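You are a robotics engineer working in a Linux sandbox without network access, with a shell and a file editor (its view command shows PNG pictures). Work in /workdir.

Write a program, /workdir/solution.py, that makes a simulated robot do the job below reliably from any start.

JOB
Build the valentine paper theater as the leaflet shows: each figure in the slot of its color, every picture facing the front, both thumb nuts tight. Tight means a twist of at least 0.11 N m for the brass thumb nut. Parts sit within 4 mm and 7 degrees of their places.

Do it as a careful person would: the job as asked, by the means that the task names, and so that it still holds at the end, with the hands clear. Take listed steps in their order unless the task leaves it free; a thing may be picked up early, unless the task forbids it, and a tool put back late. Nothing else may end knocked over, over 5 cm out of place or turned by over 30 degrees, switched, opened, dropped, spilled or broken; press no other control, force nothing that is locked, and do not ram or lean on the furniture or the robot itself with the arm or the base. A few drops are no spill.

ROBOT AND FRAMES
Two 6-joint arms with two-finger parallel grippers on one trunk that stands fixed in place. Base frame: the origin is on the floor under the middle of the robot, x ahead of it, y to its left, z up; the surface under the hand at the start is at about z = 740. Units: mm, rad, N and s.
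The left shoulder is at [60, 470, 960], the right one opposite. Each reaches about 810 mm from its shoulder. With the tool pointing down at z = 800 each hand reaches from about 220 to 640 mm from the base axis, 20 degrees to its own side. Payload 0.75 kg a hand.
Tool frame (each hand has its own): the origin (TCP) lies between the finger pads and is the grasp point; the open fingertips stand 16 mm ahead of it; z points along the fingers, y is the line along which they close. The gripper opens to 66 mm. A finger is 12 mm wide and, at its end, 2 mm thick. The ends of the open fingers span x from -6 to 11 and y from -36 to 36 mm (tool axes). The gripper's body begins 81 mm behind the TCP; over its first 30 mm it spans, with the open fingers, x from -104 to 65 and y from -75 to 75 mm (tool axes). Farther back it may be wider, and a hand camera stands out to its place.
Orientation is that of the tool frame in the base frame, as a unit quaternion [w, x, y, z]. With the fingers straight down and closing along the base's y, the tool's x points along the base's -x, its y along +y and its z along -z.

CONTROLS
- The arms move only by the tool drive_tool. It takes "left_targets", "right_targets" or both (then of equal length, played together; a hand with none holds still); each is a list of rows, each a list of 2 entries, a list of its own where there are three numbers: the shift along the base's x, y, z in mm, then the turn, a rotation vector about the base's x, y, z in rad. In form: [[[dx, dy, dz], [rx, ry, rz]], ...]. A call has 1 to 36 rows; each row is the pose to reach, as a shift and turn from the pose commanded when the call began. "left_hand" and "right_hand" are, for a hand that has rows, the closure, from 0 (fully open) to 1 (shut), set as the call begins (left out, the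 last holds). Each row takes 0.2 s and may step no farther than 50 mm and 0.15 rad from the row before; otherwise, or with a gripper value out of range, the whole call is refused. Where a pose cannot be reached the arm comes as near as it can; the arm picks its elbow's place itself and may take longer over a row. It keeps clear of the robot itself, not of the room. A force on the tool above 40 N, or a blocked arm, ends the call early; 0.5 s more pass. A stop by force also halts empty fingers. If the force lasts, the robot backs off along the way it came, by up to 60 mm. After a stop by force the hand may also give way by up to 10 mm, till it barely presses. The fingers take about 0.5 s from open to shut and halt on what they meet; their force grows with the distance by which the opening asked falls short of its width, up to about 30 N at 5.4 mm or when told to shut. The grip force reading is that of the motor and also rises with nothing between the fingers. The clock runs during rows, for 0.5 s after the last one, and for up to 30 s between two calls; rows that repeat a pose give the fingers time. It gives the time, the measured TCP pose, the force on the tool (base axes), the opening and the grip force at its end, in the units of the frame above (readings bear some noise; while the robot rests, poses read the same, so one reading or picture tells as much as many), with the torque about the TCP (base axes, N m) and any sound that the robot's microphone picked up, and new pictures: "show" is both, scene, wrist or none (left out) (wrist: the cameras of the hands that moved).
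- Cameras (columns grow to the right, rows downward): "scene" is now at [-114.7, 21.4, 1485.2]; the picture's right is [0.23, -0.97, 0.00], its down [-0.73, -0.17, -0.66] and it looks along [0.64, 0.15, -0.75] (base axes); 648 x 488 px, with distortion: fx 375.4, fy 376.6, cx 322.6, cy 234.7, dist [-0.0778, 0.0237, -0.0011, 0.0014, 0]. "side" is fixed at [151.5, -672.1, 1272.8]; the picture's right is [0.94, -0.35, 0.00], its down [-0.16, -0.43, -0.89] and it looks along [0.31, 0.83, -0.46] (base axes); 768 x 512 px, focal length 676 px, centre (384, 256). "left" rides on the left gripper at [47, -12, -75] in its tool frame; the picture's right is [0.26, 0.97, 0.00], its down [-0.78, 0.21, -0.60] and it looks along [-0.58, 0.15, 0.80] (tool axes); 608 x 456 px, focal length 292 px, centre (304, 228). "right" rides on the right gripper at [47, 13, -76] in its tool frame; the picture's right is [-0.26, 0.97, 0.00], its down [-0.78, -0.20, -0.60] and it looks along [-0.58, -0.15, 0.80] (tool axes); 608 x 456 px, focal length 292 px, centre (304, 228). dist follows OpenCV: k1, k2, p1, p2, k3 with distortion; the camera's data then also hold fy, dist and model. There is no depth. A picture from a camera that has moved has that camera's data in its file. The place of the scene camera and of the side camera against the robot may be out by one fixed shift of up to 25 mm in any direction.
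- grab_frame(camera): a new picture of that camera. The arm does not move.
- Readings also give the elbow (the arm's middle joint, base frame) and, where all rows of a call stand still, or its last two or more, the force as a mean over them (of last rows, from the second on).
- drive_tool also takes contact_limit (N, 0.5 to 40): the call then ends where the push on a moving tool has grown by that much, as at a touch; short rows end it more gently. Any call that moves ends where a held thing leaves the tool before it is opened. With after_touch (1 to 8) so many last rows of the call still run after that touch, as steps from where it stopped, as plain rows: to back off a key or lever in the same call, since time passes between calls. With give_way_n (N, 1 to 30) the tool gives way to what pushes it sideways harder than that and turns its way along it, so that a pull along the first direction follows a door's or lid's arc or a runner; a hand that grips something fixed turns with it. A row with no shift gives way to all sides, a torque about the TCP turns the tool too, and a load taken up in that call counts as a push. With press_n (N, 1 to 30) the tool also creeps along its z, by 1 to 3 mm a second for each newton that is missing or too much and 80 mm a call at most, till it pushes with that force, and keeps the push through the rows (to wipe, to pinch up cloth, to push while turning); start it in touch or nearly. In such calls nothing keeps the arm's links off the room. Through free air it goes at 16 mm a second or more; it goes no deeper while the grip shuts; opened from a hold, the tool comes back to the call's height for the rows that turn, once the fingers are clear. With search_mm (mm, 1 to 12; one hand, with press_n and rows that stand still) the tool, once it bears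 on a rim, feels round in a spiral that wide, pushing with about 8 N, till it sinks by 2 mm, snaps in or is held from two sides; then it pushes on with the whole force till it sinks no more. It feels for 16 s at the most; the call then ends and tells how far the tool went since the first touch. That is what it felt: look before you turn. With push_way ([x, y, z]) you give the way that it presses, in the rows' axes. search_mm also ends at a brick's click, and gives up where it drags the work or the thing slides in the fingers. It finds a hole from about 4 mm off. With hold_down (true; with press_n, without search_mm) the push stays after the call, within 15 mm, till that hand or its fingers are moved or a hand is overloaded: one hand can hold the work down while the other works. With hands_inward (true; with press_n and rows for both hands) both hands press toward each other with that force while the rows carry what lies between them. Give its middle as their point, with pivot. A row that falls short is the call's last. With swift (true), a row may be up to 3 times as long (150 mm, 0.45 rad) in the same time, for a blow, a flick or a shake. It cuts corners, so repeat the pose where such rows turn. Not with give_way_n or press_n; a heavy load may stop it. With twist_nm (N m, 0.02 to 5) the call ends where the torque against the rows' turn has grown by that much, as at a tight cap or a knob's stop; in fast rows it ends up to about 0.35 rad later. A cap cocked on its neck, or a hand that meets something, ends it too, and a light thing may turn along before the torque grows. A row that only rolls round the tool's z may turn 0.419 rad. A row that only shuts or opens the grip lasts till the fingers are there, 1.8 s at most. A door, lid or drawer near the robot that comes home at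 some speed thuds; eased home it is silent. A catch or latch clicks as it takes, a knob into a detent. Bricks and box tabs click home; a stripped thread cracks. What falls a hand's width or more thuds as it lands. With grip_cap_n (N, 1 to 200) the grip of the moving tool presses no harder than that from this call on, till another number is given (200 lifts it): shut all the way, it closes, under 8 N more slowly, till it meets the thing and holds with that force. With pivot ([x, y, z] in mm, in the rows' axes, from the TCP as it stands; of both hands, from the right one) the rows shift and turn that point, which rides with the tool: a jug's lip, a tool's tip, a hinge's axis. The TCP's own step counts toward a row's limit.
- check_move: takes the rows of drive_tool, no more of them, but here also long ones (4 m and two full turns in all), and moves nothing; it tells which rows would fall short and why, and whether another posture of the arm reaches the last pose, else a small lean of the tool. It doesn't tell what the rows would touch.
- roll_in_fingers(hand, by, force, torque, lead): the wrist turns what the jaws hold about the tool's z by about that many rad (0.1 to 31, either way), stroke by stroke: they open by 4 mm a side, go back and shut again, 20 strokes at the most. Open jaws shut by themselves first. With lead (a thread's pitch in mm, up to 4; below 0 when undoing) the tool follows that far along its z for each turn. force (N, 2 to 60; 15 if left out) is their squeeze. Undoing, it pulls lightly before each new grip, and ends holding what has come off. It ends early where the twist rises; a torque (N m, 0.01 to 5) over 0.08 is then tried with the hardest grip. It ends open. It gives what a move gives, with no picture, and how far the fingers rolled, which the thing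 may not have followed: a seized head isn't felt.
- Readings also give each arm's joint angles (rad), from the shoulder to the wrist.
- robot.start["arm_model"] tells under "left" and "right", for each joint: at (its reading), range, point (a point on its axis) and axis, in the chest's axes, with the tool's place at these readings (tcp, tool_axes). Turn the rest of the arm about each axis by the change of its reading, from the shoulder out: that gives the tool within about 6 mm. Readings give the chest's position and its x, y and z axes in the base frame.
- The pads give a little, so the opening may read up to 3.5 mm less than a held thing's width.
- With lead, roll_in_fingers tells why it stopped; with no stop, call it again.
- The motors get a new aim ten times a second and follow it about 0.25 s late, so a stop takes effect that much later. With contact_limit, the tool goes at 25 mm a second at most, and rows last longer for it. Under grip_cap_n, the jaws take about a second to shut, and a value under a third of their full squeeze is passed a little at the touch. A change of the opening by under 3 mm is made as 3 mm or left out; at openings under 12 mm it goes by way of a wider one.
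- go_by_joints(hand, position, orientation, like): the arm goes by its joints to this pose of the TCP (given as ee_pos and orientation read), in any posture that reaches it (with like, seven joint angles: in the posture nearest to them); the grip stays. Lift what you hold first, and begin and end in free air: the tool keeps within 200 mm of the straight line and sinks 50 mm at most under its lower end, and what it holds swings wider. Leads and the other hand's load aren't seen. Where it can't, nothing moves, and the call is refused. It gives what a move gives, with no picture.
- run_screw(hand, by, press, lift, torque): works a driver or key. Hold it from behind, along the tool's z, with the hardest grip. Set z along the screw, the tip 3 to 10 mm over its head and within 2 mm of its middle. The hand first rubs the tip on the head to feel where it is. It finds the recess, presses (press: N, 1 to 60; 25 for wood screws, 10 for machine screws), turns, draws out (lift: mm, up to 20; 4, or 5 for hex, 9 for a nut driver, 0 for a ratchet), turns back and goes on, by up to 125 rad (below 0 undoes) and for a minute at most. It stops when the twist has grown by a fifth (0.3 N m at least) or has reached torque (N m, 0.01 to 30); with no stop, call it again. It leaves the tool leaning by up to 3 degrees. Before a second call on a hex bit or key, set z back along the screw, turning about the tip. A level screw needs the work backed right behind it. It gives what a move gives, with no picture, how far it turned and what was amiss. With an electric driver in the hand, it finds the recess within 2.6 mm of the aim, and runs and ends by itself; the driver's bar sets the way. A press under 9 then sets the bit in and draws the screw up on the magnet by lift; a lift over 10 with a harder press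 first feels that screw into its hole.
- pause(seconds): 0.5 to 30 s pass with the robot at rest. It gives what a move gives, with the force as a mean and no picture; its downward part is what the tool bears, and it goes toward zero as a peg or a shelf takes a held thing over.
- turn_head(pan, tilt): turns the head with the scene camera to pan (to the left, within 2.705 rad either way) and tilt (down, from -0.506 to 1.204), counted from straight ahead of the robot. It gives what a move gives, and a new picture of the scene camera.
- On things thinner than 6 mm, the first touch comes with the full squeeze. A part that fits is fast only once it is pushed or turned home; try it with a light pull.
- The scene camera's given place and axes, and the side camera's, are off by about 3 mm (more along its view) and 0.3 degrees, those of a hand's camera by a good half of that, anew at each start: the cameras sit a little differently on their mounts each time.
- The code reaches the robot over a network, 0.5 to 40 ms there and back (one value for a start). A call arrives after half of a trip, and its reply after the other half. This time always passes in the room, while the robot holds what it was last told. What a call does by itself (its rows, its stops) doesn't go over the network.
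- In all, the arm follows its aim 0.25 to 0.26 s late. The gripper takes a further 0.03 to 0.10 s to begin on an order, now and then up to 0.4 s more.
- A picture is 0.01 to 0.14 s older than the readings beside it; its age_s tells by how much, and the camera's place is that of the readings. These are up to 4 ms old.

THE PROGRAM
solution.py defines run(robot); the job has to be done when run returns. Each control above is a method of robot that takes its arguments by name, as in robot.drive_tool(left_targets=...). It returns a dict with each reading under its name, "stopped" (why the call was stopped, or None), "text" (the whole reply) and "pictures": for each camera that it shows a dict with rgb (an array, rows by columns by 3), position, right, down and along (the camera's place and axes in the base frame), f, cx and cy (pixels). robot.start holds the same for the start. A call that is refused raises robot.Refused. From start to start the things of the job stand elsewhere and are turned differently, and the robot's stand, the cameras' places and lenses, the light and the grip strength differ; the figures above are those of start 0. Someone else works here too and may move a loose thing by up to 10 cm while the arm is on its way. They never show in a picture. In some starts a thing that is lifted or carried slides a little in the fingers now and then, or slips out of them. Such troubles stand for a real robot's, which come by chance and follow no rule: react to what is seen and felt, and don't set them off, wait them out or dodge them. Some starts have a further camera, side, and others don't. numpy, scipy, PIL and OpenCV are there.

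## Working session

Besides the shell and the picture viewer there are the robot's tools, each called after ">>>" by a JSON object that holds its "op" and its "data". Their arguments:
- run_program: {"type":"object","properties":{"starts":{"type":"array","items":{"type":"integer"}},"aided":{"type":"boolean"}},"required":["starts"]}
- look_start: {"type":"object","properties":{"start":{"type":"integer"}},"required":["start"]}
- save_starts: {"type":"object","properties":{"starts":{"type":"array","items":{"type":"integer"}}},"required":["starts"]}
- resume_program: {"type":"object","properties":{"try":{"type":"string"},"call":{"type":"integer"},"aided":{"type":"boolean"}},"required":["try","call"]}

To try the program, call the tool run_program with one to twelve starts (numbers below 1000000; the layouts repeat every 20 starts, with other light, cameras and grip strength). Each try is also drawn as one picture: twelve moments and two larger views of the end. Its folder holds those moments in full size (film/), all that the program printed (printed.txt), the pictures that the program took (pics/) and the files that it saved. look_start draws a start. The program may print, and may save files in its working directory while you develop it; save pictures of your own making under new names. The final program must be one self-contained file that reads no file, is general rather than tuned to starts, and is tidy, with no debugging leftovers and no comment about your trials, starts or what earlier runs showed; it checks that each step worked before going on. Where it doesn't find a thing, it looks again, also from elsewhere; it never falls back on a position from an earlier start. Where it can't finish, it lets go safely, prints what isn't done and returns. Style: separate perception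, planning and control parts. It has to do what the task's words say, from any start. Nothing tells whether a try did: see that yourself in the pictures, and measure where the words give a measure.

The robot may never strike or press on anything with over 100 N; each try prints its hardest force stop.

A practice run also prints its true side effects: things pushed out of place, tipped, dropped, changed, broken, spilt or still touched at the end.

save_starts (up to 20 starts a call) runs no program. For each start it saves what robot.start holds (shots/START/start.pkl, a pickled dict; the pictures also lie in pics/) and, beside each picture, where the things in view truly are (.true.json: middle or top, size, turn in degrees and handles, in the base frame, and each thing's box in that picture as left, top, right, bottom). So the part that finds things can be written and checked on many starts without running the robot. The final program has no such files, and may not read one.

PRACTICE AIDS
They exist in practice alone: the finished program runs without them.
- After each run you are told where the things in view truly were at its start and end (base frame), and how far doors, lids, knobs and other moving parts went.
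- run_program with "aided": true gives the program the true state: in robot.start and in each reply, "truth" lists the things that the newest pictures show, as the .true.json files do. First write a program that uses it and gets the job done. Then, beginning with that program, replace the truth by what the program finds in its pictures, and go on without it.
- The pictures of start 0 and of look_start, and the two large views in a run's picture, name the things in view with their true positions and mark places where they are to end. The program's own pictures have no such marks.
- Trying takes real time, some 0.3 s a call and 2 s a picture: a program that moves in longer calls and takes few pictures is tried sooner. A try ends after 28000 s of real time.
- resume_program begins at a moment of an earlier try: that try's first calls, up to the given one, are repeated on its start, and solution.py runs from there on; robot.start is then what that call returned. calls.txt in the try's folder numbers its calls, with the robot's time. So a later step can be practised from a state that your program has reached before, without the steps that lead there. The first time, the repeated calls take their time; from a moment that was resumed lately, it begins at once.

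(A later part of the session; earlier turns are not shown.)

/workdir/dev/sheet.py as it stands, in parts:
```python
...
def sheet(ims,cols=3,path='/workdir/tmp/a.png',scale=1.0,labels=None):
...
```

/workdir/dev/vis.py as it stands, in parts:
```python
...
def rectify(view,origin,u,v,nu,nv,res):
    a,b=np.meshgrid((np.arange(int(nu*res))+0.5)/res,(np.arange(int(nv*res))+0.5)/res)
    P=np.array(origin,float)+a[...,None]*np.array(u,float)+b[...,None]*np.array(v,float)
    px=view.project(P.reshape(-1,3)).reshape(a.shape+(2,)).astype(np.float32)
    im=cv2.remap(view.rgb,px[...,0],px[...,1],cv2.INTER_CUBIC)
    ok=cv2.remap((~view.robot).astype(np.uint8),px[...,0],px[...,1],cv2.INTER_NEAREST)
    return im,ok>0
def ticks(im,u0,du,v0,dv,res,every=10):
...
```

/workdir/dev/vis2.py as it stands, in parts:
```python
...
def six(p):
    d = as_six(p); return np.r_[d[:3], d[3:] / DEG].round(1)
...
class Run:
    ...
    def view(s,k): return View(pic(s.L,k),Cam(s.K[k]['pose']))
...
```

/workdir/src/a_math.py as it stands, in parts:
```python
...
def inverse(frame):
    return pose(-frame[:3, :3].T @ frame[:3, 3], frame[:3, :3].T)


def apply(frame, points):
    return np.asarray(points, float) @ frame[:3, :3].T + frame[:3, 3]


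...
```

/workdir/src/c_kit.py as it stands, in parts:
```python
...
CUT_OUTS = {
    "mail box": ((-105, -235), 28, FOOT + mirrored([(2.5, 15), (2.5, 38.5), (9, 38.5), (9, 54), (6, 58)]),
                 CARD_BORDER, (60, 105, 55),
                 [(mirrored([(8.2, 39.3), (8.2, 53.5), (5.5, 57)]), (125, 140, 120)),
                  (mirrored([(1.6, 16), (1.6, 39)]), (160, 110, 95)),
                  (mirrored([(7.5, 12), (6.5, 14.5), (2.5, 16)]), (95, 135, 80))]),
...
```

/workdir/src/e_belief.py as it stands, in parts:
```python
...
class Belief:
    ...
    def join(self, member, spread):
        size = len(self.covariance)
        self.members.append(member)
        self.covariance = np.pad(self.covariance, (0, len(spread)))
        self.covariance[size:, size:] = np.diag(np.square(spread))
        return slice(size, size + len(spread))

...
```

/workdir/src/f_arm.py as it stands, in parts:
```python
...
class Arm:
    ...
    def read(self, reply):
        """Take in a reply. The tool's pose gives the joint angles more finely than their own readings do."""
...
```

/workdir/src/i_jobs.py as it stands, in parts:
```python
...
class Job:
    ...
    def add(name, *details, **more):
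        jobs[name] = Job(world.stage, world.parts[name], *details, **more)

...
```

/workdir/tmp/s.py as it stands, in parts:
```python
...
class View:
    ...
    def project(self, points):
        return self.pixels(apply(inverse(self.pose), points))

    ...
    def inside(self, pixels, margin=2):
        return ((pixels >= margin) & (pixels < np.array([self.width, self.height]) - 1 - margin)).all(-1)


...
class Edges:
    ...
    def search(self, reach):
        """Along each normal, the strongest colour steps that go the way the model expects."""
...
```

View /workdir/tmp/a.png

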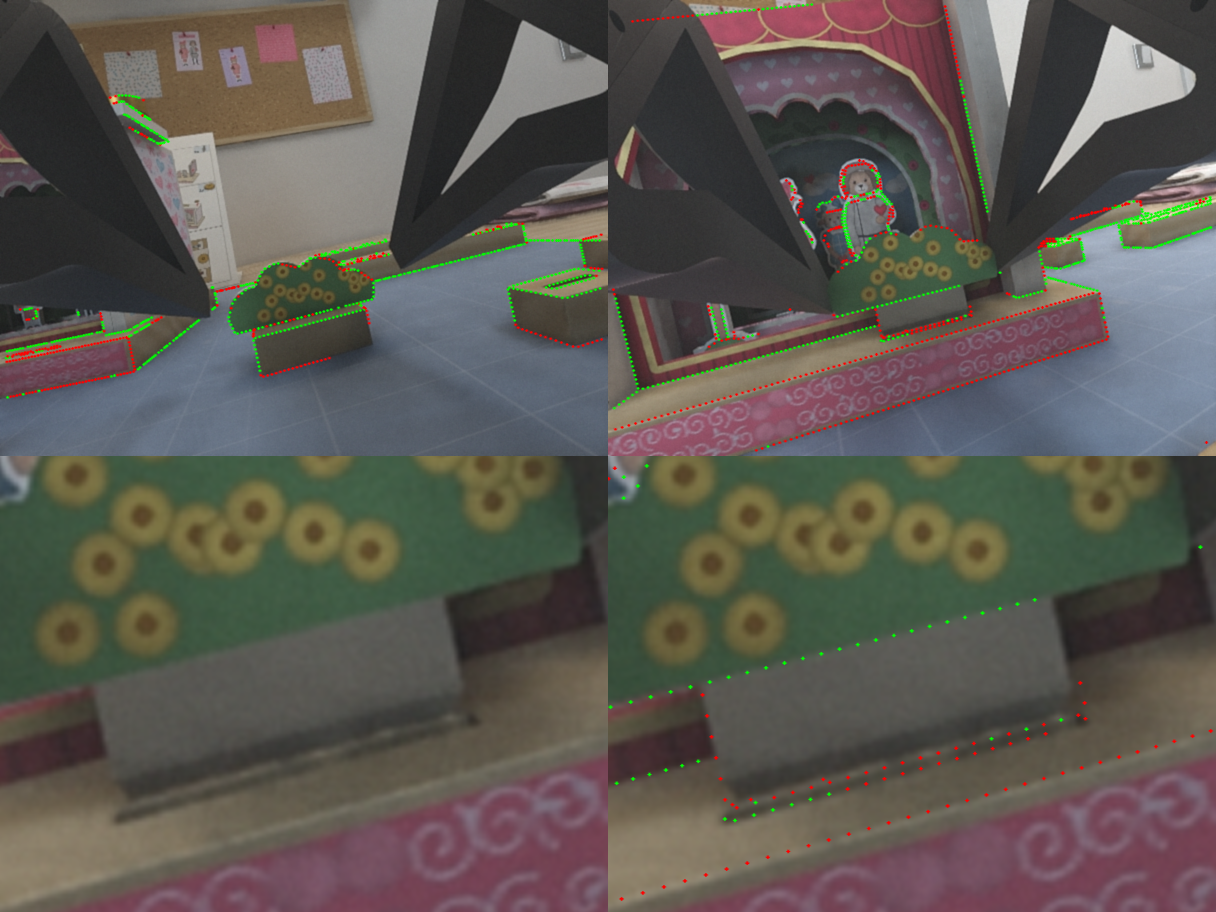

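```bash
cd /workdir; export OMP_NUM_THREADS=1 OPENBLAS_NUM_THREADS=1; rm -f tmp/a.png; cat > tmp/t.py <<'E'
exec(open('/workdir/dev/vis2.py').read())
R=Run('022_start18')
ims=[]
for k in (1012,1014,1022,1025):
    v=R.view(k); P=R.K[k]['bodies']['bush']
    res=8
    im,ok=rectify(v,apply(P,(-1.5,35,38)),-P[:3,1],-P[:3,2],70,44,res)
    im=np.ascontiguousarray(np.clip(im*1.5,0,255).astype(np.uint8))
    o=np.array(CUT_OUTS['bush'][2],float)
    px=np.c_[(35-o[:,0])*res,(38-o[:,1])*res]
    cv2.polylines(im,[np.rint(px*16).astype(np.int32)],True,(255,0,255),1,cv2.LINE_AA,4)
    ims.append(im); print(k,six(inverse(P)@v.pose))
sheet(ims,2)
E
python3 tmp/t.py
```

```text
1012 [-131.1   11.9   53.6   80.5   55.7   71.8]
1014 [-114.1   11.4   42.    80.4   55.7   71.9]
1022 [-94.9  12.8  34.1  82.2  56.8  70.8]
1025 [-94.4  12.7  34.7  82.5  57.1  70.6]
```

View /workdir/tmp/a.png

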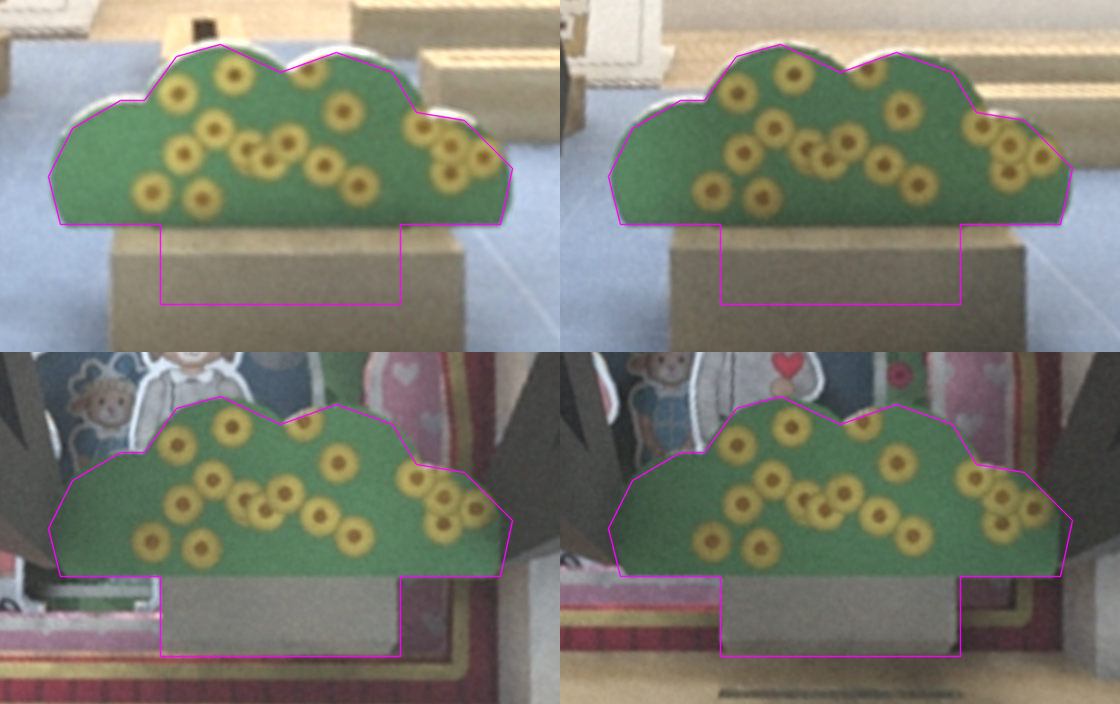

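```bash
cd /workdir; export OMP_NUM_THREADS=1 OPENBLAS_NUM_THREADS=1; rm -f tmp/a.png; cat > tmp/t.py <<'E'
exec(open('/workdir/dev/vis2.py').read())
R=Run('022_start1/'[:-1]+'')
import glob
R=Run.__new__(Run); 
def RR(name):
    R=Run.__new__(Run); d='/workdir/runs/'+name; R.L=pickle.load(open(d+'/log.pkl','rb')); R.K=pickle.load(open(d+'/views.pkl','rb')); return R
R=RR('022_start1')
best=[]
for k in R.K:
    P=R.K[k]['bodies'].get('bush')
    if P is None or not R.L[k][2].get('pictures'): continue
    c=apply(inverse(P),R.K[k]['pose'][:3,3]); v=R.view(k); q=v.project(apply(P,(0,0,20)))
    if v.inside(q,20) and apply(inverse(v.pose),P[:3,3])[2]>0 and c[0]<0: best.append((-c[0]/np.linalg.norm(c)**2,k,c))
best.sort(key=lambda b:-b[0]); print(best[:3])
ims=[]
for _,k,c in best[:2]:
    v=R.view(k); P=R.K[k]['bodies']['bush']; res=8
    im,ok=rectify(v,apply(P,(-1.5,35,38)),-P[:3,1],-P[:3,2],70,44,res)
    ims.append(np.clip(im*1.5,0,255).astype(np.uint8))
R=RR('022_start18')
k=1014; v=R.view(k); P=R.K[k]['bodies']['bush']; res=16
im,ok=rectify(v,apply(P,(-1.5,35,38)),-P[:3,1],-P[:3,2],70,32,res)
im=ticks(np.clip(im*1.5,0,255).astype(np.uint8),35,-1,38,-1,res,5)
sheet([np.hstack(ims),im],1)
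E
python3 tmp/t.py
```

```text
[(np.float64(0.003866085077929287), 187, array([-188.23,   80.94,   81.89])), (np.float64(0.0038487080988891644), 190, array([-188.09,   81.84,   82.43])), (np.float64(0.003838982121739675), 194, array([-188.26,   82.2 ,   82.7 ]))]
```

View /workdir/tmp/a.png

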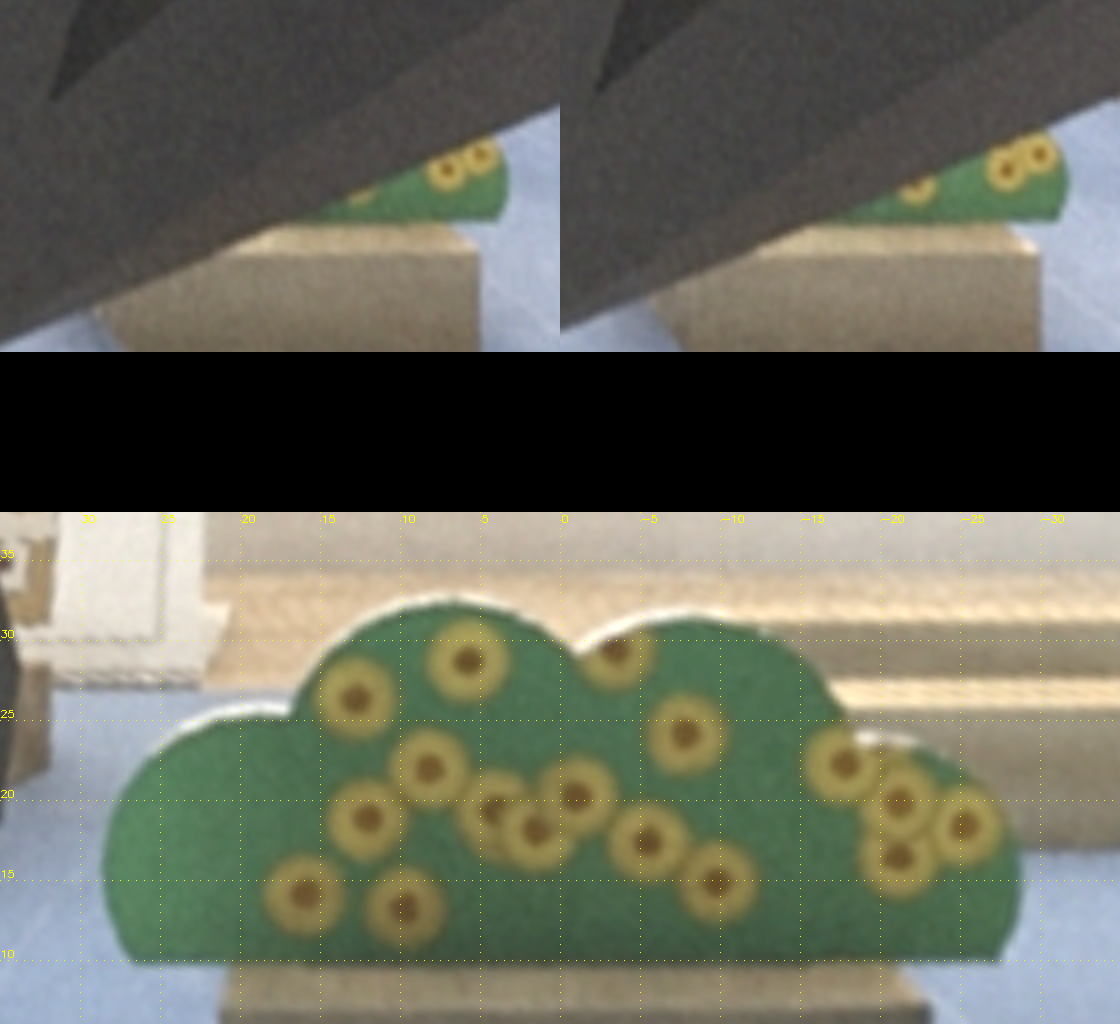

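```bash
cd /workdir; grep -n "stroke" runs/022_start18/out.txt | awk 'NR<=3 || NR>=13 && NR<=20 || NR>=44' | cut -c1-170; grep -n "JOB" runs/022_start18/out.txt runs/022_start1/out.txt | cut -c1-130; grep -n "JOB right nut" -B8 -A10 runs/022_start18/out.txt | cut -c1-210
```

```text
195:431     stroke 0.1 [0.07 0.06] off [0.5 0.3 1. ] 23.8 [-7.2  7.4 -1.8]
197:440     stroke 0.3 [0.12 0.04 0.04 0.07] off [0.4 0.3 0.4] 22.4 [-5.9  5.  -0.1]
199:449     stroke 0.5 [0.11 0.1  0.07 0.06] off [0.4 0.8 0.4] 23.6 [-6.8  6.6  0.7]
219:542     stroke 2.5 [0.1  0.1  0.06 0.09] off [0.2 0.5 0.8] 23.6 [-8.1  6.4  0. ]
221:552     stroke 2.7 [0.08 0.09 0.08 0.08] off [0.4 0.6 0.7] 22.4 [-4.5  3.2  1.2]
223:561     stroke 2.9 [0.11 0.08 0.06 0.06] off [0.2 0.4 0.3] 23.6 [-6.2  4.3  0.9]
225:570     stroke 3.1 [0.11 0.09 0.08 0.08] off [0.3 0.5 0.2] 22.4 [-5.4  5.5  0.5]
227:579     stroke 3.3 [0.1  0.07 0.07 0.06] off [0.6 0.4 0.5] 23.6 [-8.2  7.7 -0.1]
229:588     stroke 3.5 [0.07 0.07 0.07 0.05] off [0.9 0.7 0.5] 22.2 [-6.9  6.4  0.5]
231:597     stroke 3.7 [0.07 0.03 0.07 0.07] off [0.5 1.3 0.1] 23.6 [-7.7  6.2  0.6]
233:606     stroke 3.9 [0.06 0.04 0.01 0.07] off [0.3 0.7 0.6] 22.4 [-7.8  6.8 -0.2]
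292:889     stroke 3.4 [0.04 0.05 0.05 0.07 0.1  0.11 0.07 0.1 ] off [1.4 0.6 0.4] 22.2 [8.4 6.9 0.2]
294:902     stroke 3.8 [0.1  0.05 0.09 0.04 0.07 0.06 0.07 0.06] off [1.6 0.3 0.6] 22.2 [3.2 2.4 0.5]
296:917     stroke 4.2 [0.09 0.08 0.07 0.11 0.1  0.06 0.05 0.08] off [1.4 1.  0.8] 22.2 [ 2.4  2.1 -3.3]
298:930     stroke 4.6 [0.08 0.09 0.1  0.05 0.11 0.1  0.12 0.07] off [1.  0.5 1. ] 22.2 [ 5.1  5.1 -2.7]
300:943     stroke 5.0 [0.04 0.06 0.08 0.09 0.09 0.05 0.1  0.12] off [1.5 0.6 0.7] 22.2 [7.5 6.4 0.5]
302:956     stroke 5.4 [0.02 0.05 0.05 0.07 0.08 0.11 0.08 0.06] off [1.5 0.8 0.8] 22.2 [ 5.7  6.  -1.5]
304:971     stroke 5.8 [0.11 0.08 0.09 0.13 0.07 0.11 0.06 0.07] off [1.6 0.5 1.1] 22.2 [3.1 3.1 0.2]
306:984     stroke 6.2 [0.03 0.04 0.09 0.05 0.06 0.06 0.09 0.12] off [1.7 1.1 0.9] 22.2 [8.4 8.5 0.8]
308:996     stroke 6.46 [0.11 0.11 0.12 0.11 0.3  0.45] off [0.8 0.2 0.3] 22.4 [3.3 1.6 8.2]
310:1003     stroke 6.53 [0.53 0.5 ] off [1.8 1.  0.4] 22.8 [ 0.2 -0.3 11.7]
runs/022_start18/out.txt:17:19 JOB mail box right 0.0 tilt 30.0 sweep 0.0 drop 0 skew 0
runs/022_start18/out.txt:34:55 JOB lamb left 0.12 tilt 38.0 sweep 0.0 drop 0 skew 0
runs/022_start18/out.txt:48:90 JOB bear right 0.35 tilt 30.0 sweep 0.0 drop 0 skew 0
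runs/022_start18/out.txt:60:122 JOB puppy left 0.42 tilt 38.0 sweep 0.0 drop 0 skew 0
runs/022_start18/out.txt:72:154 JOB left wall left 0.0 tilt 25.0 sweep 0.0 drop 0 skew 0
runs/022_start18/out.txt:84:184 JOB right wall right 0.0 tilt 25.0 sweep 0.0 drop 0 skew 0
runs/022_start18/out.txt:100:223 JOB blue flat right 0.14 tilt 38.0 sweep 0.0 drop 0 skew 0
runs/022_start18/out.txt:118:259 JOB green flat left 1.04 tilt 38.0 sweep 0.0 drop 5 skew 0
runs/022_start18/out.txt:135:296 JOB pink flat right 0.47 tilt 30.0 sweep 0.0 drop 5 skew 0
runs/022_start18/out.txt:152:332 JOB red flat left 0.58 tilt 30.0 sweep 0.0 drop 5 skew 0
runs/022_start18/out.txt:169:368 JOB roof right 0.01 tilt 20.0 sweep 0.0 drop 0 skew 0
runs/022_start18/out.txt:182:398 JOB left nut left 1.75 tilt 16.0 sweep 36.0 drop 0 skew 0
runs/022_start18/out.txt:266:750 JOB right nut right 0.87 tilt 0.0 sweep 72.0 drop 0 skew 0
runs/022_start18/out.txt:312:1008 JOB bush right 1.51 tilt 55.0 sweep 0.0 drop 0 skew 0
runs/022_start1/out.txt:17:19 JOB mail box right 0.72 tilt 38.0 sweep 0.0 drop 0 skew 0
runs/022_start1/out.txt:36:58 JOB lamb left 0.13 tilt 38.0 sweep 0.0 drop 0 skew 0
runs/022_start1/out.txt:61:137 JOB bear right 0.35 tilt 30.0 sweep 0.0 drop 0 skew 0
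runs/022_start1/out.txt:73:168 JOB puppy left 0.22 tilt 30.0 sweep 0.0 drop 0 skew 0
runs/022_start1/out.txt:89:206 JOB left wall left 0.0 tilt 25.0 sweep 0.0 drop 0 skew 0
runs/022_start1/out.txt:102:240 JOB right wall right 0.0 tilt 25.0 sweep 0.0 drop 0 skew 0
runs/022_start1/out.txt:115:274 JOB blue flat right 0.48 tilt 38.0 sweep 0.0 drop 0 skew 0
runs/022_start1/out.txt:139:320 JOB green flat left 0.68 tilt 30.0 sweep 0.0 drop 5 skew 0
runs/022_start1/out.txt:157:358 JOB pink flat right 0.47 tilt 30.0 sweep 0.0 drop 5 skew 0
runs/022_start1/out.txt:174:393 JOB red flat left 0.47 tilt 30.0 sweep 0.0 drop 5 skew 0
runs/022_start1/out.txt:191:430 JOB roof left 0.17 tilt 30.0 sweep 0.0 drop 0 skew 0
258-719     regrip 0.75 nut -0.14 [64.    0.68] stage [ 42.1  -1.1 764.   -0.   -0.   -0.9] [-0.04  0.59 -0.98]
259-727     stroke 6.5 [0.11 0.17 0.25 0.26 0.18 0.13 0.39] off [0.4 1.2 1.3] 22.2 [-2.1  2.4 -0.8]
260-731     regrip 0.74 nut -0.22 [65.    0.69] stage [ 42.   -1.2 764.   -0.   -0.   -1.4] [ 0.23 -0.32 -0.55]
261-735     stroke 6.61 [-0.    0.45  0.49] off [0.1 1.2 0.8] 22.4 [ 6.2 -6.5  0.1]
262-739     regrip 0.75 nut -0.18 [64.    0.68] stage [ 41.9  -1.1 764.   -0.   -0.   -1.5] [ 0.25 -0.45  0.35]
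263-745     stroke 6.76 [0.21 0.19 0.03 0.44 0.51] off [1.  0.8 0.7] 22.6 [-2.9  0.2  4.2]
264-749    WIDE stage 0.1 0.7 [-9.1 -0.5  0.  -0.   0.  -7.2]
265-750   left [-0.1  0.   0.1  0.   0.   0. ] [0. 0.] [64.    0.49] stage [ 33.3  -2.2 764.   -0.   -0.   -8.7]
266:750 JOB right nut right 0.87 tilt 0.0 sweep 72.0 drop 0 skew 0
267-754   approach right nut [64.    0.72] 0.67
268-756    WIDE right nut 0.63 0.75 [ 0.4 -0.2 -0.8 -1.2 -1.1 -0.2]
269-756   approach right nut [47.    0.83] 0.71
270-759   closed 22.4 [-0.5 -0.5  0.3  0.3 -0.1  0.1] [1.6 0.5 6.6]
271-764   lookout None
272-766   measure [-0.4  0.  21.1 -0.1  0.1  0. ] grip [ 0.2 -0.1 -0.3 -0.1  0.1 -0. ] F [0.5 1.5 1.4] [0. 0.] [49.    0.67] 0.74 0.72
273-769   measure [ 0.3  0.5 14.9  0.2 -0.2  0. ] grip [ 0.2 -0.2 -0.3 -0.2  0.1 -0. ] F [1.6 0.3 2.6] [0. 0.] [50.    0.64] 0.73 0.72
274-770     peck [-0. -0.] [ 0.04 -0.3  -4.57] [ 0.  -0.4  2.3]
275-772   measure [ 0.4 -0.4  5.4 -0.2 -0.1  0.1] grip [ 0.3 -0.2 -0.5 -0.3  0.  -0. ] F [ 0.  -0.4  2.3] [0. 0.] [53.    0.64] 0.72 0.67
276-776     stroke 0.2 [0.09 0.08 0.09 0.08] off [0.8 0.3 1.3] 22.4 [ 4.1  4.3 -3.3]
```

```bash
cd /workdir; ls -la --time-style=full-iso solution.py runs/022_start18/ runs/022_start1/ runs/021_start18 | cut -c24-120; tail -2 runs/022_start18/out.txt; tail -2 runs/022_start18/calls.txt; df -h /workdir | tail -1; du -sh runs/022_start18
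```

```text
t 98144 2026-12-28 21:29:11.549486909 +0000 solution.py



nt     4096 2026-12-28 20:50:35.421389218 +0000 .
nt     4096 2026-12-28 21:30:49.709491049 +0000 ..
nt  4120598 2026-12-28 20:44:29.514670468 +0000 all.ck
nt    10779 1970-01-01 00:00:00.000000000 +0000 calls.txt
nt     4096 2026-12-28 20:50:35.409389218 +0000 film
nt   934277 1970-01-01 00:00:00.000000000 +0000 film.png
nt 10173821 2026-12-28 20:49:58.029387641 +0000 log.pkl
nt     2382 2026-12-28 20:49:18.813385987 +0000 out.txt
nt     4096 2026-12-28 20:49:57.610541960 +0000 pics
nt        0 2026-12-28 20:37:23.614848381 +0000 printed.txt
nt    66533 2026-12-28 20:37:23.127396052 +0000 solution.py



nt     4096 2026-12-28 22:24:56.989628014 +0000 .
nt     4096 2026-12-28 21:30:49.709491049 +0000 ..
nt     9931 1970-01-01 00:00:00.000000000 +0000 calls.txt
nt     4096 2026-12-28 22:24:56.929628011 +0000 film
nt  1248528 1970-01-01 00:00:00.000000000 +0000 film.png
nt 60284513 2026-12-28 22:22:36.085622071 +0000 log.pkl
nt    16336 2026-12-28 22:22:36.013622067 +0000 out.txt
nt    12288 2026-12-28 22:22:12.182220011 +0000 pics
nt     1069 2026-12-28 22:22:36.013622067 +0000 printed.txt
nt    98144 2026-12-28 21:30:48.771539946 +0000 solution.py
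nt   415274 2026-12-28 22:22:36.101622071 +0000 views.pkl



nt     4096 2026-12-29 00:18:54.213916396 +0000 .
nt     4096 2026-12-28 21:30:49.709491049 +0000 ..
nt    26155 1970-01-01 00:00:00.000000000 +0000 calls.txt
nt     4096 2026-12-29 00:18:54.141916393 +0000 film
nt  1239239 1970-01-01 00:00:00.000000000 +0000 film.png
nt 99413928 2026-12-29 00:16:14.077909642 +0000 log.pkl
nt    32863 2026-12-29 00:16:13.985909638 +0000 out.txt
nt    20480 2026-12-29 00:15:41.012845753 +0000 pics
nt      485 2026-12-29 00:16:13.985909638 +0000 printed.txt
nt    98144 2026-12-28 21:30:49.714284450 +0000 solution.py
nt   740819 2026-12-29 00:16:14.093909643 +0000 views.pkl
<run_path>.Trouble: the bush does not go in
1119 END cpu 141.58 sim 1718.7
1118 1717.6 s drive_tool
1119 1718.7 s drive_tool
/dev/vda        252G  2.6G   79G   4% /
191M	runs/022_start18
```

```bash
cd /workdir; cat > dev/timing.py <<'E'
import sys,os,glob,re,numpy as np
for d in sys.argv[1:]:
    d='/workdir/runs/'+d
    calls={}
    for l in open(d+'/calls.txt'):
        m=re.match(r'(\d+) ([\d.]+) s (\w+)',l)
        if m: calls[int(m[1])]=(float(m[2]),m[3])
    fs=sorted(glob.glob(d+'/pics/*.png'),key=os.path.getmtime)
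    print(d,len(fs),[os.path.basename(f) for f in fs[:8]])
    grabs=[k for k in sorted(calls) if calls[k][1] in('grab_frame','turn_head')]
    fs=[f for f in fs if not os.path.basename(f).startswith('000')]
    T=np.array([os.path.getmtime(f) for f in fs]); n=min(len(T),len(grabs)); T=T[:n]; G=np.array(grabs[:n]); S=np.array([calls[k][0] for k in G])
    st=max(1,n//14)
    for a in range(0,n-st,st):
        b=a+st; print(' calls',G[a],G[b],'sim %.0f real %.0f ratio %.1f'%(S[b]-S[a],T[b]-T[a],(T[b]-T[a])/(S[b]-S[a])))
    two=[(T[i+1]-T[i],S[i+1]-S[i]) for i in range(n-1) if G[i+1]==G[i]+1]
    if two: print(' back-to-back pictures: real, sim',np.median(two,0))
E
python3 dev/timing.py 022_start18 022_start1 021_start18; nproc
```

```text
/workdir/runs/022_start18 244 ['136_right.png', '1183_right.png', '1088_left.png', '178_left.png', '824_right.png', '1158_left.png', '747_left.png', '939_right.png']
 calls 6 54 sim 72 real 0 ratio 0.0
 calls 54 112 sim 96 real 0 ratio 0.0
 calls 112 170 sim 88 real 0 ratio 0.0
 calls 170 218 sim 57 real 0 ratio 0.0
 calls 218 280 sim 111 real 0 ratio 0.0
 calls 280 340 sim 98 real 0 ratio 0.0
 calls 340 397 sim 81 real 0 ratio 0.0
 calls 397 480 sim 125 real 0 ratio 0.0
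 calls 480 636 sim 232 real 0 ratio 0.0
 calls 636 766 sim 190 real 0 ratio 0.0
 calls 766 946 sim 296 real 0 ratio 0.0
 calls 946 1037 sim 141 real 0 ratio 0.0
 calls 1037 1075 sim 54 real 0 ratio 0.0
 calls 1075 1116 sim 62 real 0 ratio 0.0
 back-to-back pictures: real, sim [0.  0.3]
/workdir/runs/022_start1 139 ['422_right.png', '065_left.png', '263_right.png', '458_left.png', '370_left.png', '154_scene.png', '418_left.png', '384_left.png']
 calls 6 35 sim 57 real 0 ratio 0.0
 calls 35 53 sim 19 real 0 ratio 0.0
 calls 53 87 sim 56 real 0 ratio 0.0
 calls 87 124 sim 74 real 0 ratio 0.0
 calls 124 143 sim 24 real 0 ratio 0.0
 calls 143 168 sim 32 real 0 ratio 0.0
 calls 168 200 sim 55 real 0 ratio 0.0
 calls 200 229 sim 42 real 0 ratio 0.0
 calls 229 262 sim 46 real 0 ratio 0.0
 calls 262 292 sim 44 real 0 ratio 0.0
 calls 292 314 sim 29 real 0 ratio 0.0
 calls 314 342 sim 46 real 0 ratio 0.0
 calls 342 377 sim 58 real 0 ratio 0.0
 calls 377 412 sim 60 real 0 ratio 0.0
 back-to-back pictures: real, sim [0.  0.4]
/workdir/runs/021_start18 26 ['526_right.png', '505_left.png', '506_right.png', '523_right.png', '478_right.png', '518_left.png', '479_left.png', '454_right.png']
 calls 6 8 sim 5 real 0 ratio 0.0
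 calls 8 11 sim 6 real 0 ratio 0.0
 calls 11 13 sim 5 real 0 ratio 0.0
 calls 13 18 sim 11 real 0 ratio 0.0
 calls 18 20 sim 2 real 0 ratio 0.0
 calls 20 22 sim 2 real 0 ratio 0.0
 calls 22 24 sim 2 real 0 ratio 0.0
 calls 24 29 sim 10 real 0 ratio 0.0
 calls 29 30 sim 0 real 0 ratio 0.0
 calls 30 34 sim 4 real 0 ratio 0.0
 calls 34 35 sim 0 real 0 ratio 0.0
 calls 35 39 sim 4 real 0 ratio 0.0
 calls 39 40 sim 0 real 0 ratio 0.0
 calls 40 46 sim 15 real 0 ratio 0.0
 calls 46 49 sim 3 real 0 ratio 0.0
 calls 49 51 sim 2 real 0 ratio 0.0
 calls 51 53 sim 2 real 0 ratio 0.0
 calls 53 59 sim 12 real 0 ratio 0.0
 calls 59 60 sim 0 real 0 ratio 0.0
 calls 60 65 sim 7 real 0 ratio 0.0
 calls 65 66 sim 0 real 0 ratio 0.0
 calls 66 70 sim 4 real 0 ratio 0.0
 calls 70 71 sim 0 real 0 ratio 0.0
 calls 71 78 sim 16 real 0 ratio 0.0
 calls 78 80 sim 2 real 0 ratio 0.0
 back-to-back pictures: real, sim [0.  0.2]
2
```

```bash
cd /workdir; python3 - <<'E'
import os,glob,re
for d in sorted(glob.glob('runs/*')):
    try:
        t0=os.path.getmtime(d+'/solution.py'); t1=os.path.getmtime(d+'/log.pkl'); t2=os.path.getmtime(d+'/film')
    except Exception as e: continue
    L=[re.match(r'(\d+) ([\d.]+) s (\w+)',l) for l in open(d+'/calls.txt')]; L=[m for m in L if m]
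    pics=len(glob.glob(d+'/pics/*.png'))
    o=open(d+'/out.txt').read().split('\n') if os.path.exists(d+'/out.txt') else []
    first=[int(l.split()[0]) for l in o if l and l.split()[0].isdigit()]
    import pickle
    lg=pickle.load(open(d+'/log.pkl','rb'))
    try: s0=lg[0][2]['time']; s1=[r['time'] for _,_,r in lg if 'time' in r][-1]
    except Exception: s0=s1=0
    print(d[5:],'real %.0f +film %.0f'%(t1-t0,t2-t1),'calls',len(lg),'sim %.0f..%.0f'%(s0,s1),'pics',pics,'ratio %.1f'%((t1-t0)/max(s1-s0,1)))
E
```

```text
003_start18 real 43 +film 12 calls 12 sim 0..0 pics 16 ratio 42.7
004_start18 real 129 +film 24 calls 20 sim 0..0 pics 12 ratio 129.4
005_start18 real 192 +film 11 calls 48 sim 0..0 pics 48 ratio 192.3
005_start38 real 198 +film 14 calls 48 sim 0..0 pics 48 ratio 198.2
006_start4 real 152 +film 12 calls 58 sim 0..0 pics 26 ratio 152.3
007_start0 real 610 +film 16 calls 306 sim 0..402 pics 52 ratio 1.5
007_start10 real 602 +film 17 calls 306 sim 0..405 pics 52 ratio 1.5
007_start2 real 629 +film 16 calls 306 sim 0..416 pics 52 ratio 1.5
007_start6 real 613 +film 15 calls 309 sim 0..399 pics 52 ratio 1.5
008_start8 real 95 +film 8 calls 70 sim 0..65 pics 4 ratio 1.5
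009_start4 real 174 +film 9 calls 86 sim 0..87 pics 33 ratio 2.0
010_start18 real 549 +film 39 calls 134 sim 0..144 pics 36 ratio 3.8
011_start18 real 671 +film 16 calls 141 sim 0..217 pics 48 ratio 3.1
012_start18 real 792 +film 48 calls 135 sim 0..208 pics 48 ratio 3.8
013_start18 real 1063 +film 42 calls 61 sim 208..282 pics 20 ratio 14.3
014_start18 real 593 +film 121 calls 62 sim 282..344 pics 36 ratio 9.6
015_start18 real 1105 +film 27 calls 177 sim 282..482 pics 80 ratio 5.5
016_start18 real 1304 +film 143 calls 55 sim 482..550 pics 20 ratio 19.3
017_start18 real 738 +film 23 calls 18 sim 550..626 pics 11 ratio 9.6
018_start18 real 1466 +film 31 calls 120 sim 550..831 pics 51 ratio 5.2
019_start18 real 2361 +film 38 calls 70 sim 791..859 pics 19 ratio 34.4
020_start18 real 267 +film 77 calls 13 sim 523..541 pics 4 ratio 15.1
021_start18 real 755 +film 37 calls 76 sim 523..631 pics 26 ratio 7.0
022_start1 real 3107 +film 141 calls 440 sim 0..696 pics 139 ratio 4.5
022_start18 real 9924 +film 160 calls 1120 sim 0..1719 pics 244 ratio 5.8
```

```bash
cd /workdir; python3 - <<'E'
import pickle
L=pickle.load(open('runs/022_start18/log.pkl','rb'))
t=None
for a,b in ((89,123),(296,333),(430,450)):
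    out=[]
    for k in range(a,b):
        n,kw,r=L[k]; tt=r.get('time'); 
        rows=[(key[0],len(v)) for key,v in kw.items() if key.endswith('targets')]
        hand=[round(v,2) for key,v in kw.items() if key.endswith('_hand')]
        out.append('%s%s%s:%.1f'%(n[0] if n!='drive_tool' else '',''.join('%s%d'%x for x in rows),hand or '',tt-t if t and k>a else 0)); t=tt
    print(' '.join(out)); print()
E
```

```text
Traceback (most recent call last):
  File "<stdin>", line 10, in <module>
TypeError: unsupported operand type(s) for -: 'NoneType' and 'float'
```

```bash
cd /workdir; cat > dev/timing.py <<'E'
import pickle,sys,re
d='/workdir/runs/'+sys.argv[1]
L=pickle.load(open(d+'/log.pkl','rb'))
T={int(m[1]):float(m[2]) for m in (re.match(r'(\d+) ([\d.]+) s',l) for l in open(d+'/calls.txt')) if m}
for a,b in eval(sys.argv[2]):
    out=[]
    for k in range(a,b):
        n,kw,r=L[k]
        rows=[(key[0],len(v)) for key,v in kw.items() if key.endswith('targets')]
        hand=[round(v,2) for key,v in kw.items() if key.endswith('_hand')]
        out.append('%s%s%s:%.1f'%(n[0] if n!='drive_tool' else '',''.join('%s%d'%x for x in rows),hand or '',T[k]-T[k-1]))
    print(' '.join(out),'=',round(T[b-1]-T[a-1])); print()
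E
python3 dev/timing.py 022_start18 "((2,20),(91,123),(297,333),(432,450))"
```

```text
g:0.8 l15:3.6 r13:3.1 l11:2.8 g:0.0 l4:1.9 g:0.0 l22:5.3 g:0.0 l17:4.4 r8:2.1 g:0.0 r4:2.1 g:0.0 r23:5.5 g:0.0 r18:4.5 g:0.1 = 36

l5:2.0 l21:4.7 r3[0.7]:1.3 r8:2.8 r28:6.2 r5:1.5 g:0.0 r5:2.0 g:0.0 r5:1.9 r3[1.0]:1.3 r7:1.9 r8:2.3 r16:3.8 r8:2.1 l3[0.0]:1.5 l16:4.2 g:0.0 g:0.6 r4:1.6 g:0.0 g:0.4 r6:2.1 r3:1.1 r4:1.3 g:0.0 g:0.4 r3:1.7 r3[0.79]:1.3 r7:1.9 g:0.0 g:0.4 = 52

l4:2.3 l19:4.3 r3[0.67]:1.3 r29:6.5 r3:1.1 g:0.0 r5:1.7 g:0.0 r5:1.8 r3[1.0]:1.3 r7:2.0 r11:2.9 r11:2.7 r5:1.5 l3[0.0]:1.5 l13:3.3 g:0.0 g:0.5 r4:1.7 g:0.0 g:0.5 r5:2.0 r4:1.3 r5:1.5 r7:1.9 r9:2.3 r9:2.4 r9:2.3 r4:1.3 g:0.0 g:0.5 r3:1.6 r3[0.82]:1.3 r7:1.9 g:0.0 g:0.6 = 58

l3[0.42]:1.3 l12:2.9 g:0.0 l4:1.9 l3[1.0]:1.3 l5:1.5 l5:1.5 l5:1.5 l5:1.6 l3[0.42]:1.1 l12:2.9 g:0.0 l4:1.9 l3[1.0]:1.3 l5:1.5 l5:1.5 l5:1.6 l5:1.5 = 27
```

View /workdir/runs/022_start1/film.png

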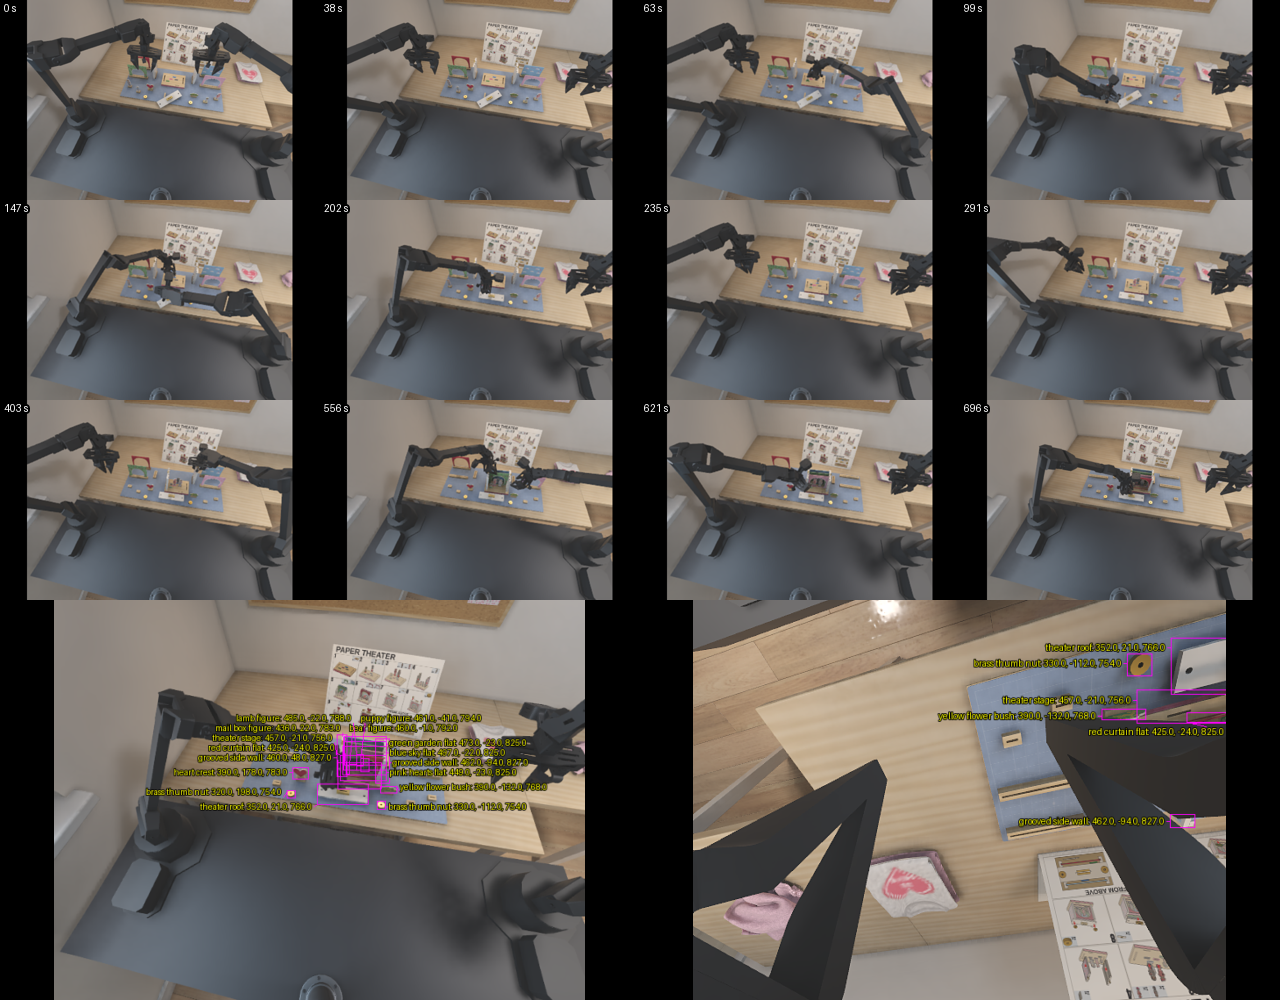

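```bash
cd /workdir; free -g | head -2; python3 -c "import mujoco" 2>&1 | tail -1; python3 - <<'E'
import pickle
L=pickle.load(open('runs/022_start18/log.pkl','rb'))
print(list(L[3][2].keys())); print(L[3][2]['text'][:900])
import collections,re
print(collections.Counter(str(r.get('sound') or r.get('sounds')) for _,_,r in L))
s=set()
for _,_,r in L:
    for l in r.get('text','').split('\n'): s.add(l.split(':')[0][:40])
print(s)
for t in L[0][2]['truth']: print(t)
E
```

```text
               total        used        free      shared  buff/cache   available
Mem:               3           0           3           0           0           3
['stopped', 'text', 'time', 'left_ee_pos', 'left_orientation', 'left_force', 'left_ft_torque', 'left_gripper_width', 'left_grip_force', 'left_joint angles', 'left_elbow', 'right_ee_pos', 'right_orientation', 'right_force', 'right_ft_torque', 'right_gripper_width', 'right_grip_force', 'right_joint angles', 'right_elbow', "left joints allow a turn about the tool's z of", 'chest position', 'chest axes', 'head pan, tilt', 'truth', 'pictures']
time: 6.1
left_ee_pos: [250.5, 339.7, 1050.2]
left_orientation: [0.0, -0.001, 1.0, -0.001]
left_force: [2.3, -2.6, 2.5]
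left_ft_torque: [-0.02, 0.01, 0.08]
left_gripper_width: 66.0
left_grip_force: 0.1
left_joint angles: [0.599, -0.424, 0.0, 2.023, 0.002, 1.543, 0.599]
left_elbow: [2.9, 508.9, 1257.9]
right_ee_pos: [325.8, -134.5, 1010.6]
right_orientation: [-0.009, -0.002, 1.0, -0.01]
right_force: [-1.7, -3.1, -1.1]
right_ft_torque: [0.05, -0.07, -0.03]
right_gripper_width: 66.0
right_grip_force: 0.0
right_joint angles: [0.901, 0.258, 0.0, 1.395, 0.002, 1.515, 0.895]
right_elbow: [143.0, -364.9, 1235.0]
left joints allow a turn about the tool's z of: [3.665, -2.443]
chest position: [-0.0, 0.0, 960.0]
chest axes: [[1.0, 0.0, 0.0], [0.0, 1.0, 0.0], [0.0, 0.0, 1.0]]
head pan, tilt: [0.124, 0.838]
Counter({'None': 1120})
{'right_grip_force', 'left_grip_force', 'left_force', 'right_joint angles', 'taken', 'right_elbow', 'left_gripper_width', 'chest position', 'left_orientation', 'left_joint angles', 'right_gripper_width', 'chest axes', 'time', 'right_orientation', 'right_ft_torque', 'right_force', 'left_ee_pos', 'right joints allow a turn about the tool', 'left_mean force', 'right_ee_pos', 'right_mean force', 'left_ft_torque', 'left_elbow', "left joints allow a turn about the tool'", 'head pan, tilt'}
{'name': 'grooved side wall', 'centre': [485.0, 121.0, 826.0], 'size': [12.0, 96.0, 149.0], 'yaw': -90.0, 'tilt': 0, 'foot_top_z': [751.0, 900.0]}
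{'name': 'grooved side wall', 'centre': [485.0, -175.0, 826.0], 'size': [12.0, 96.0, 149.0], 'yaw': 90.0, 'tilt': 0, 'foot_top_z': [751.0, 900.0]}
{'name': 'blue sky flat', 'centre': [540.0, -299.0, 810.0], 'size': [139.0, 3.0, 118.0], 'yaw': -90.0, 'tilt': 0, 'foot_top_z': [751.0, 869.0]}
{'name': 'green garden flat', 'centre': [442.0, 245.0, 810.0], 'size': [139.0, 3.0, 118.0], 'yaw': -90.0, 'tilt': 2, 'foot_top_z': [751.0, 869.0]}
{'name': 'pink hearts flat', 'centre': [440.0, -299.0, 810.0], 'size': [139.0, 3.0, 118.0], 'yaw': -90.0, 'tilt': 0, 'foot_top_z': [751.0, 869.0]}
{'name': 'red curtain flat', 'centre': [540.0, 245.0, 810.0], 'size': [139.0, 3.0, 118.0], 'yaw': -90.0, 'tilt': 0, 'foot_top_z': [751.0, 869.0]}
{'name': 'bear figure', 'centre': [340.0, -337.0, 790.0], 'size': [27.0, 3.0, 77.0], 'yaw': -90.0, 'tilt': 0, 'foot_top_z': [752.0, 829.0]}
{'name': 'puppy figure', 'centre': [340.0, 282.0, 792.0], 'size': [26.0, 3.0, 80.0], 'yaw': -90.0, 'tilt': 0, 'foot_top_z': [752.0, 832.0]}
{'name': 'lamb figure', 'centre': [305.0, 208.0, 786.0], 'size': [22.0, 3.0, 67.0], 'yaw': -90.0, 'tilt': 0, 'foot_top_z': [752.0, 819.0]}
{'name': 'mail box figure', 'centre': [305.0, -262.0, 781.0], 'size': [22.0, 3.0, 58.0], 'yaw': -90.0, 'tilt': 0, 'foot_top_z': [752.0, 810.0]}
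{'name': 'yellow flower bush', 'centre': [340.0, -182.0, 768.0], 'size': [58.0, 3.0, 33.0], 'yaw': -90.0, 'tilt': 0, 'foot_top_z': [752.0, 785.0]}
{'name': 'theater roof', 'centre': [310.0, -27.0, 766.0], 'size': [172.0, 52.0, 20.0], 'yaw': -90.0, 'tilt': 0, 'foot_top_z': [756.0, 776.0]}
{'name': 'heart crest', 'centre': [340.0, 128.0, 783.0], 'size': [54.0, 3.0, 62.0], 'yaw': -90.0, 'tilt': 0, 'foot_top_z': [752.0, 814.0]}
{'name': 'brass thumb nut', 'centre': [297.0, 117.0, 754.0], 'size': [25.0, 25.0, 12.0], 'yaw': -108.0, 'tilt': 0, 'foot_top_z': [748.0, 760.0]}
{'name': 'brass thumb nut', 'centre': [277.0, -194.0, 754.0], 'size': [25.0, 25.0, 12.0], 'yaw': 28.0, 'tilt': 0, 'foot_top_z': [748.0, 760.0]}
{'name': 'blue project board', 'centre': [410.0, -27.0, 752.0], 'size': [720.0, 320.0, 25.0], 'yaw': -90.0, 'tilt': 0, 'foot_top_z': [740.0, 765.0]}
```

```bash
cd /workdir
grep -n "PULL" -A12 runs/022_start1/out.txt | cut -c1-200 | head -16; grep -n "JOB red flat" -A16 runs/022_start1/out.txt | cut -c1-200
```

```text
53:112 PULL left [-21.1  80.1  12.8   0.  150.    0. ] [-15. -30. 764.   0.   0.   0.]
54-121   at handle [-0.   0.7  1.  -0.2 -0.1  0. ] [-0.6  1.6  2.6]
55-122   gripped 11.5
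56-125   pulled [ 6.7  4.1  0.   0.  -0.   1.5] 0.74 0.69 [ 6.3 -6.6 -2.4] 11.5
57-128   pulled [ 3.6  3.6 -0.   0.   0.   1.5] 0.76 0.69 [ 6.6 -6.5 -4.2] 11.5
58-131   pulled [ 3.   2.9 -0.  -0.  -0.   1.4] 0.77 0.68 [-4.9 11.6  6.9] 11.5
59-134   pulled [3.1 2.5 0.  0.  0.  1.4] 0.76 0.69 [-4.6 12.5  5.2] 11.5
60-137   stage at [-12.1 -30.3 764.    0.    0.    1.4] [{'name': 'theater stage', 'centre': [500.0, 23.0, 756.0], 'size': [172.0, 116.0, 16.0], 'yaw': -90.0, 'tilt': 0, 'foot_top_z': [748.0, 764.0]}]
61-137 JOB bear right 0.35 tilt 30.0 sweep 0.0 drop 0 skew 0
62-143   approach bear [114.     0.62] 0.63
63-145   approach bear [128.     0.58] 0.63
64-147   closed 1.9 [ 0.7 -0.   0.6 -0.2  0.1 -0.2] [ 2.  -1.   3.7]
65-152   lookout [-250.83   25.69   63.44]
174:393 JOB red flat left 0.47 tilt 30.0 sweep 0.0 drop 5 skew 0
175-399   approach red flat [210.     0.78] 0.78
176-401   approach red flat [214.     0.74] 0.79
177-404   closed 1.9 [ 1.  -0.5  0.  -0.3 -0.2 -0. ] [-8.3  1.9  0.1]
178-409   lookout [-116.68 -142.48   46.76]
179-412   measure [ -0.8   1.2 134.2   0.2   0.2  -0.9] grip [-1.5 -0.2 -0.2 -0.8 -0.1  0.4] F [ 5.8 -6.1  1.8] [176.     0.89] [121.     0.76] 0.66 0.71
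180-415   measure [  0.7  -0.4 124.2  -0.   -0.   -0.3] grip [-1.5 -0.2 -0.3 -0.8  0.   0.4] F [ 8.1 -8.6  1.6] [184.     0.81] [119.     0.73] 0.65 0.67
181-416     peck [-0. -0.] [-0.05  0.6  -3.96] [ 8.5 -9.   2.4]
182-417      lower 111.54 [ -0.17   0.66 109.6 ] [ 2.1 -1.5  3.3]
183-418      lower 102.15 [ -0.31   0.63 100.43] [ 1.4 -0.9  1.4]
184-419      lower 83.58 [-1.1   1.8  83.05] [ 1.7 -1.4  2.9]
185-420      lower 58.58 [-0.58 -0.64 57.42] [ 1.7 -1.6  2.6]
186-421      lower 33.58 [ 0.78  0.97 33.29] [ 1.1 -0.4  1.8]
187-422      lower 8.58 [0.36 0.17 8.  ] [ 0.8 -0.2  3.2]
188-423      lower 3.3 [ 0.27 -0.07  1.99] [ 1.7 -2.5  2.8]
189-425   measure [ 0.3 -0.   1.7 -0.  -0.2  0.2] grip [-1.5 -0.2 -0.3 -0.9  0.1  0.4] F [ 1.7 -2.5  2.8] [89.    0.69] [123.    0.6] 0.61 0.59
190-430   left [ 0.1 -0.1 -0.1  0.  -0.2  0.1] [121.     0.75] [216.    0.8] stage [-11.9 -30.2 764.    0.    0.    1.8]
```

```bash
cd /workdir; python3 - <<'E'
import re
t=0;out=[]
for l in open('runs/022_start18/out.txt'):
    if 'JOB' in l and out: print(' '.join(out)); out=[]
    m=re.search(r'stroke ([\d.]+)',l)
    if m: t=float(m[1])
    m=re.search(r'regrip [\d.]+ nut ([-\d.]+)',l)
    if m: out.append('%.1f:%.2f'%(t,float(m[1])+t))
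E
```

```text
0.1:5.96 0.3:5.98 0.5:5.98 0.7:5.91 0.9:5.85 1.1:5.86 1.3:5.93 1.5:5.96 1.7:5.89 1.9:5.96 2.1:6.02 2.3:6.00 2.5:6.01 2.7:6.05 2.9:6.03 3.1:6.07 3.3:6.13 3.5:6.15 3.7:6.14 3.9:6.14 4.1:6.11 4.3:6.12 4.5:6.05 4.7:6.05 4.9:6.13 5.1:6.13 5.3:6.13 5.5:6.10 5.7:6.00 5.9:6.11 6.1:6.16 6.3:6.16 6.5:6.28 6.6:6.43
0.2:5.09 0.6:5.24 1.0:5.35 1.4:5.53 1.8:5.47 2.2:5.32 2.6:5.65 3.0:5.68 3.4:5.79 3.8:5.68 4.2:5.63 4.6:5.70 5.0:5.68 5.4:5.54 5.8:5.79 6.2:5.96 6.5:6.16
```

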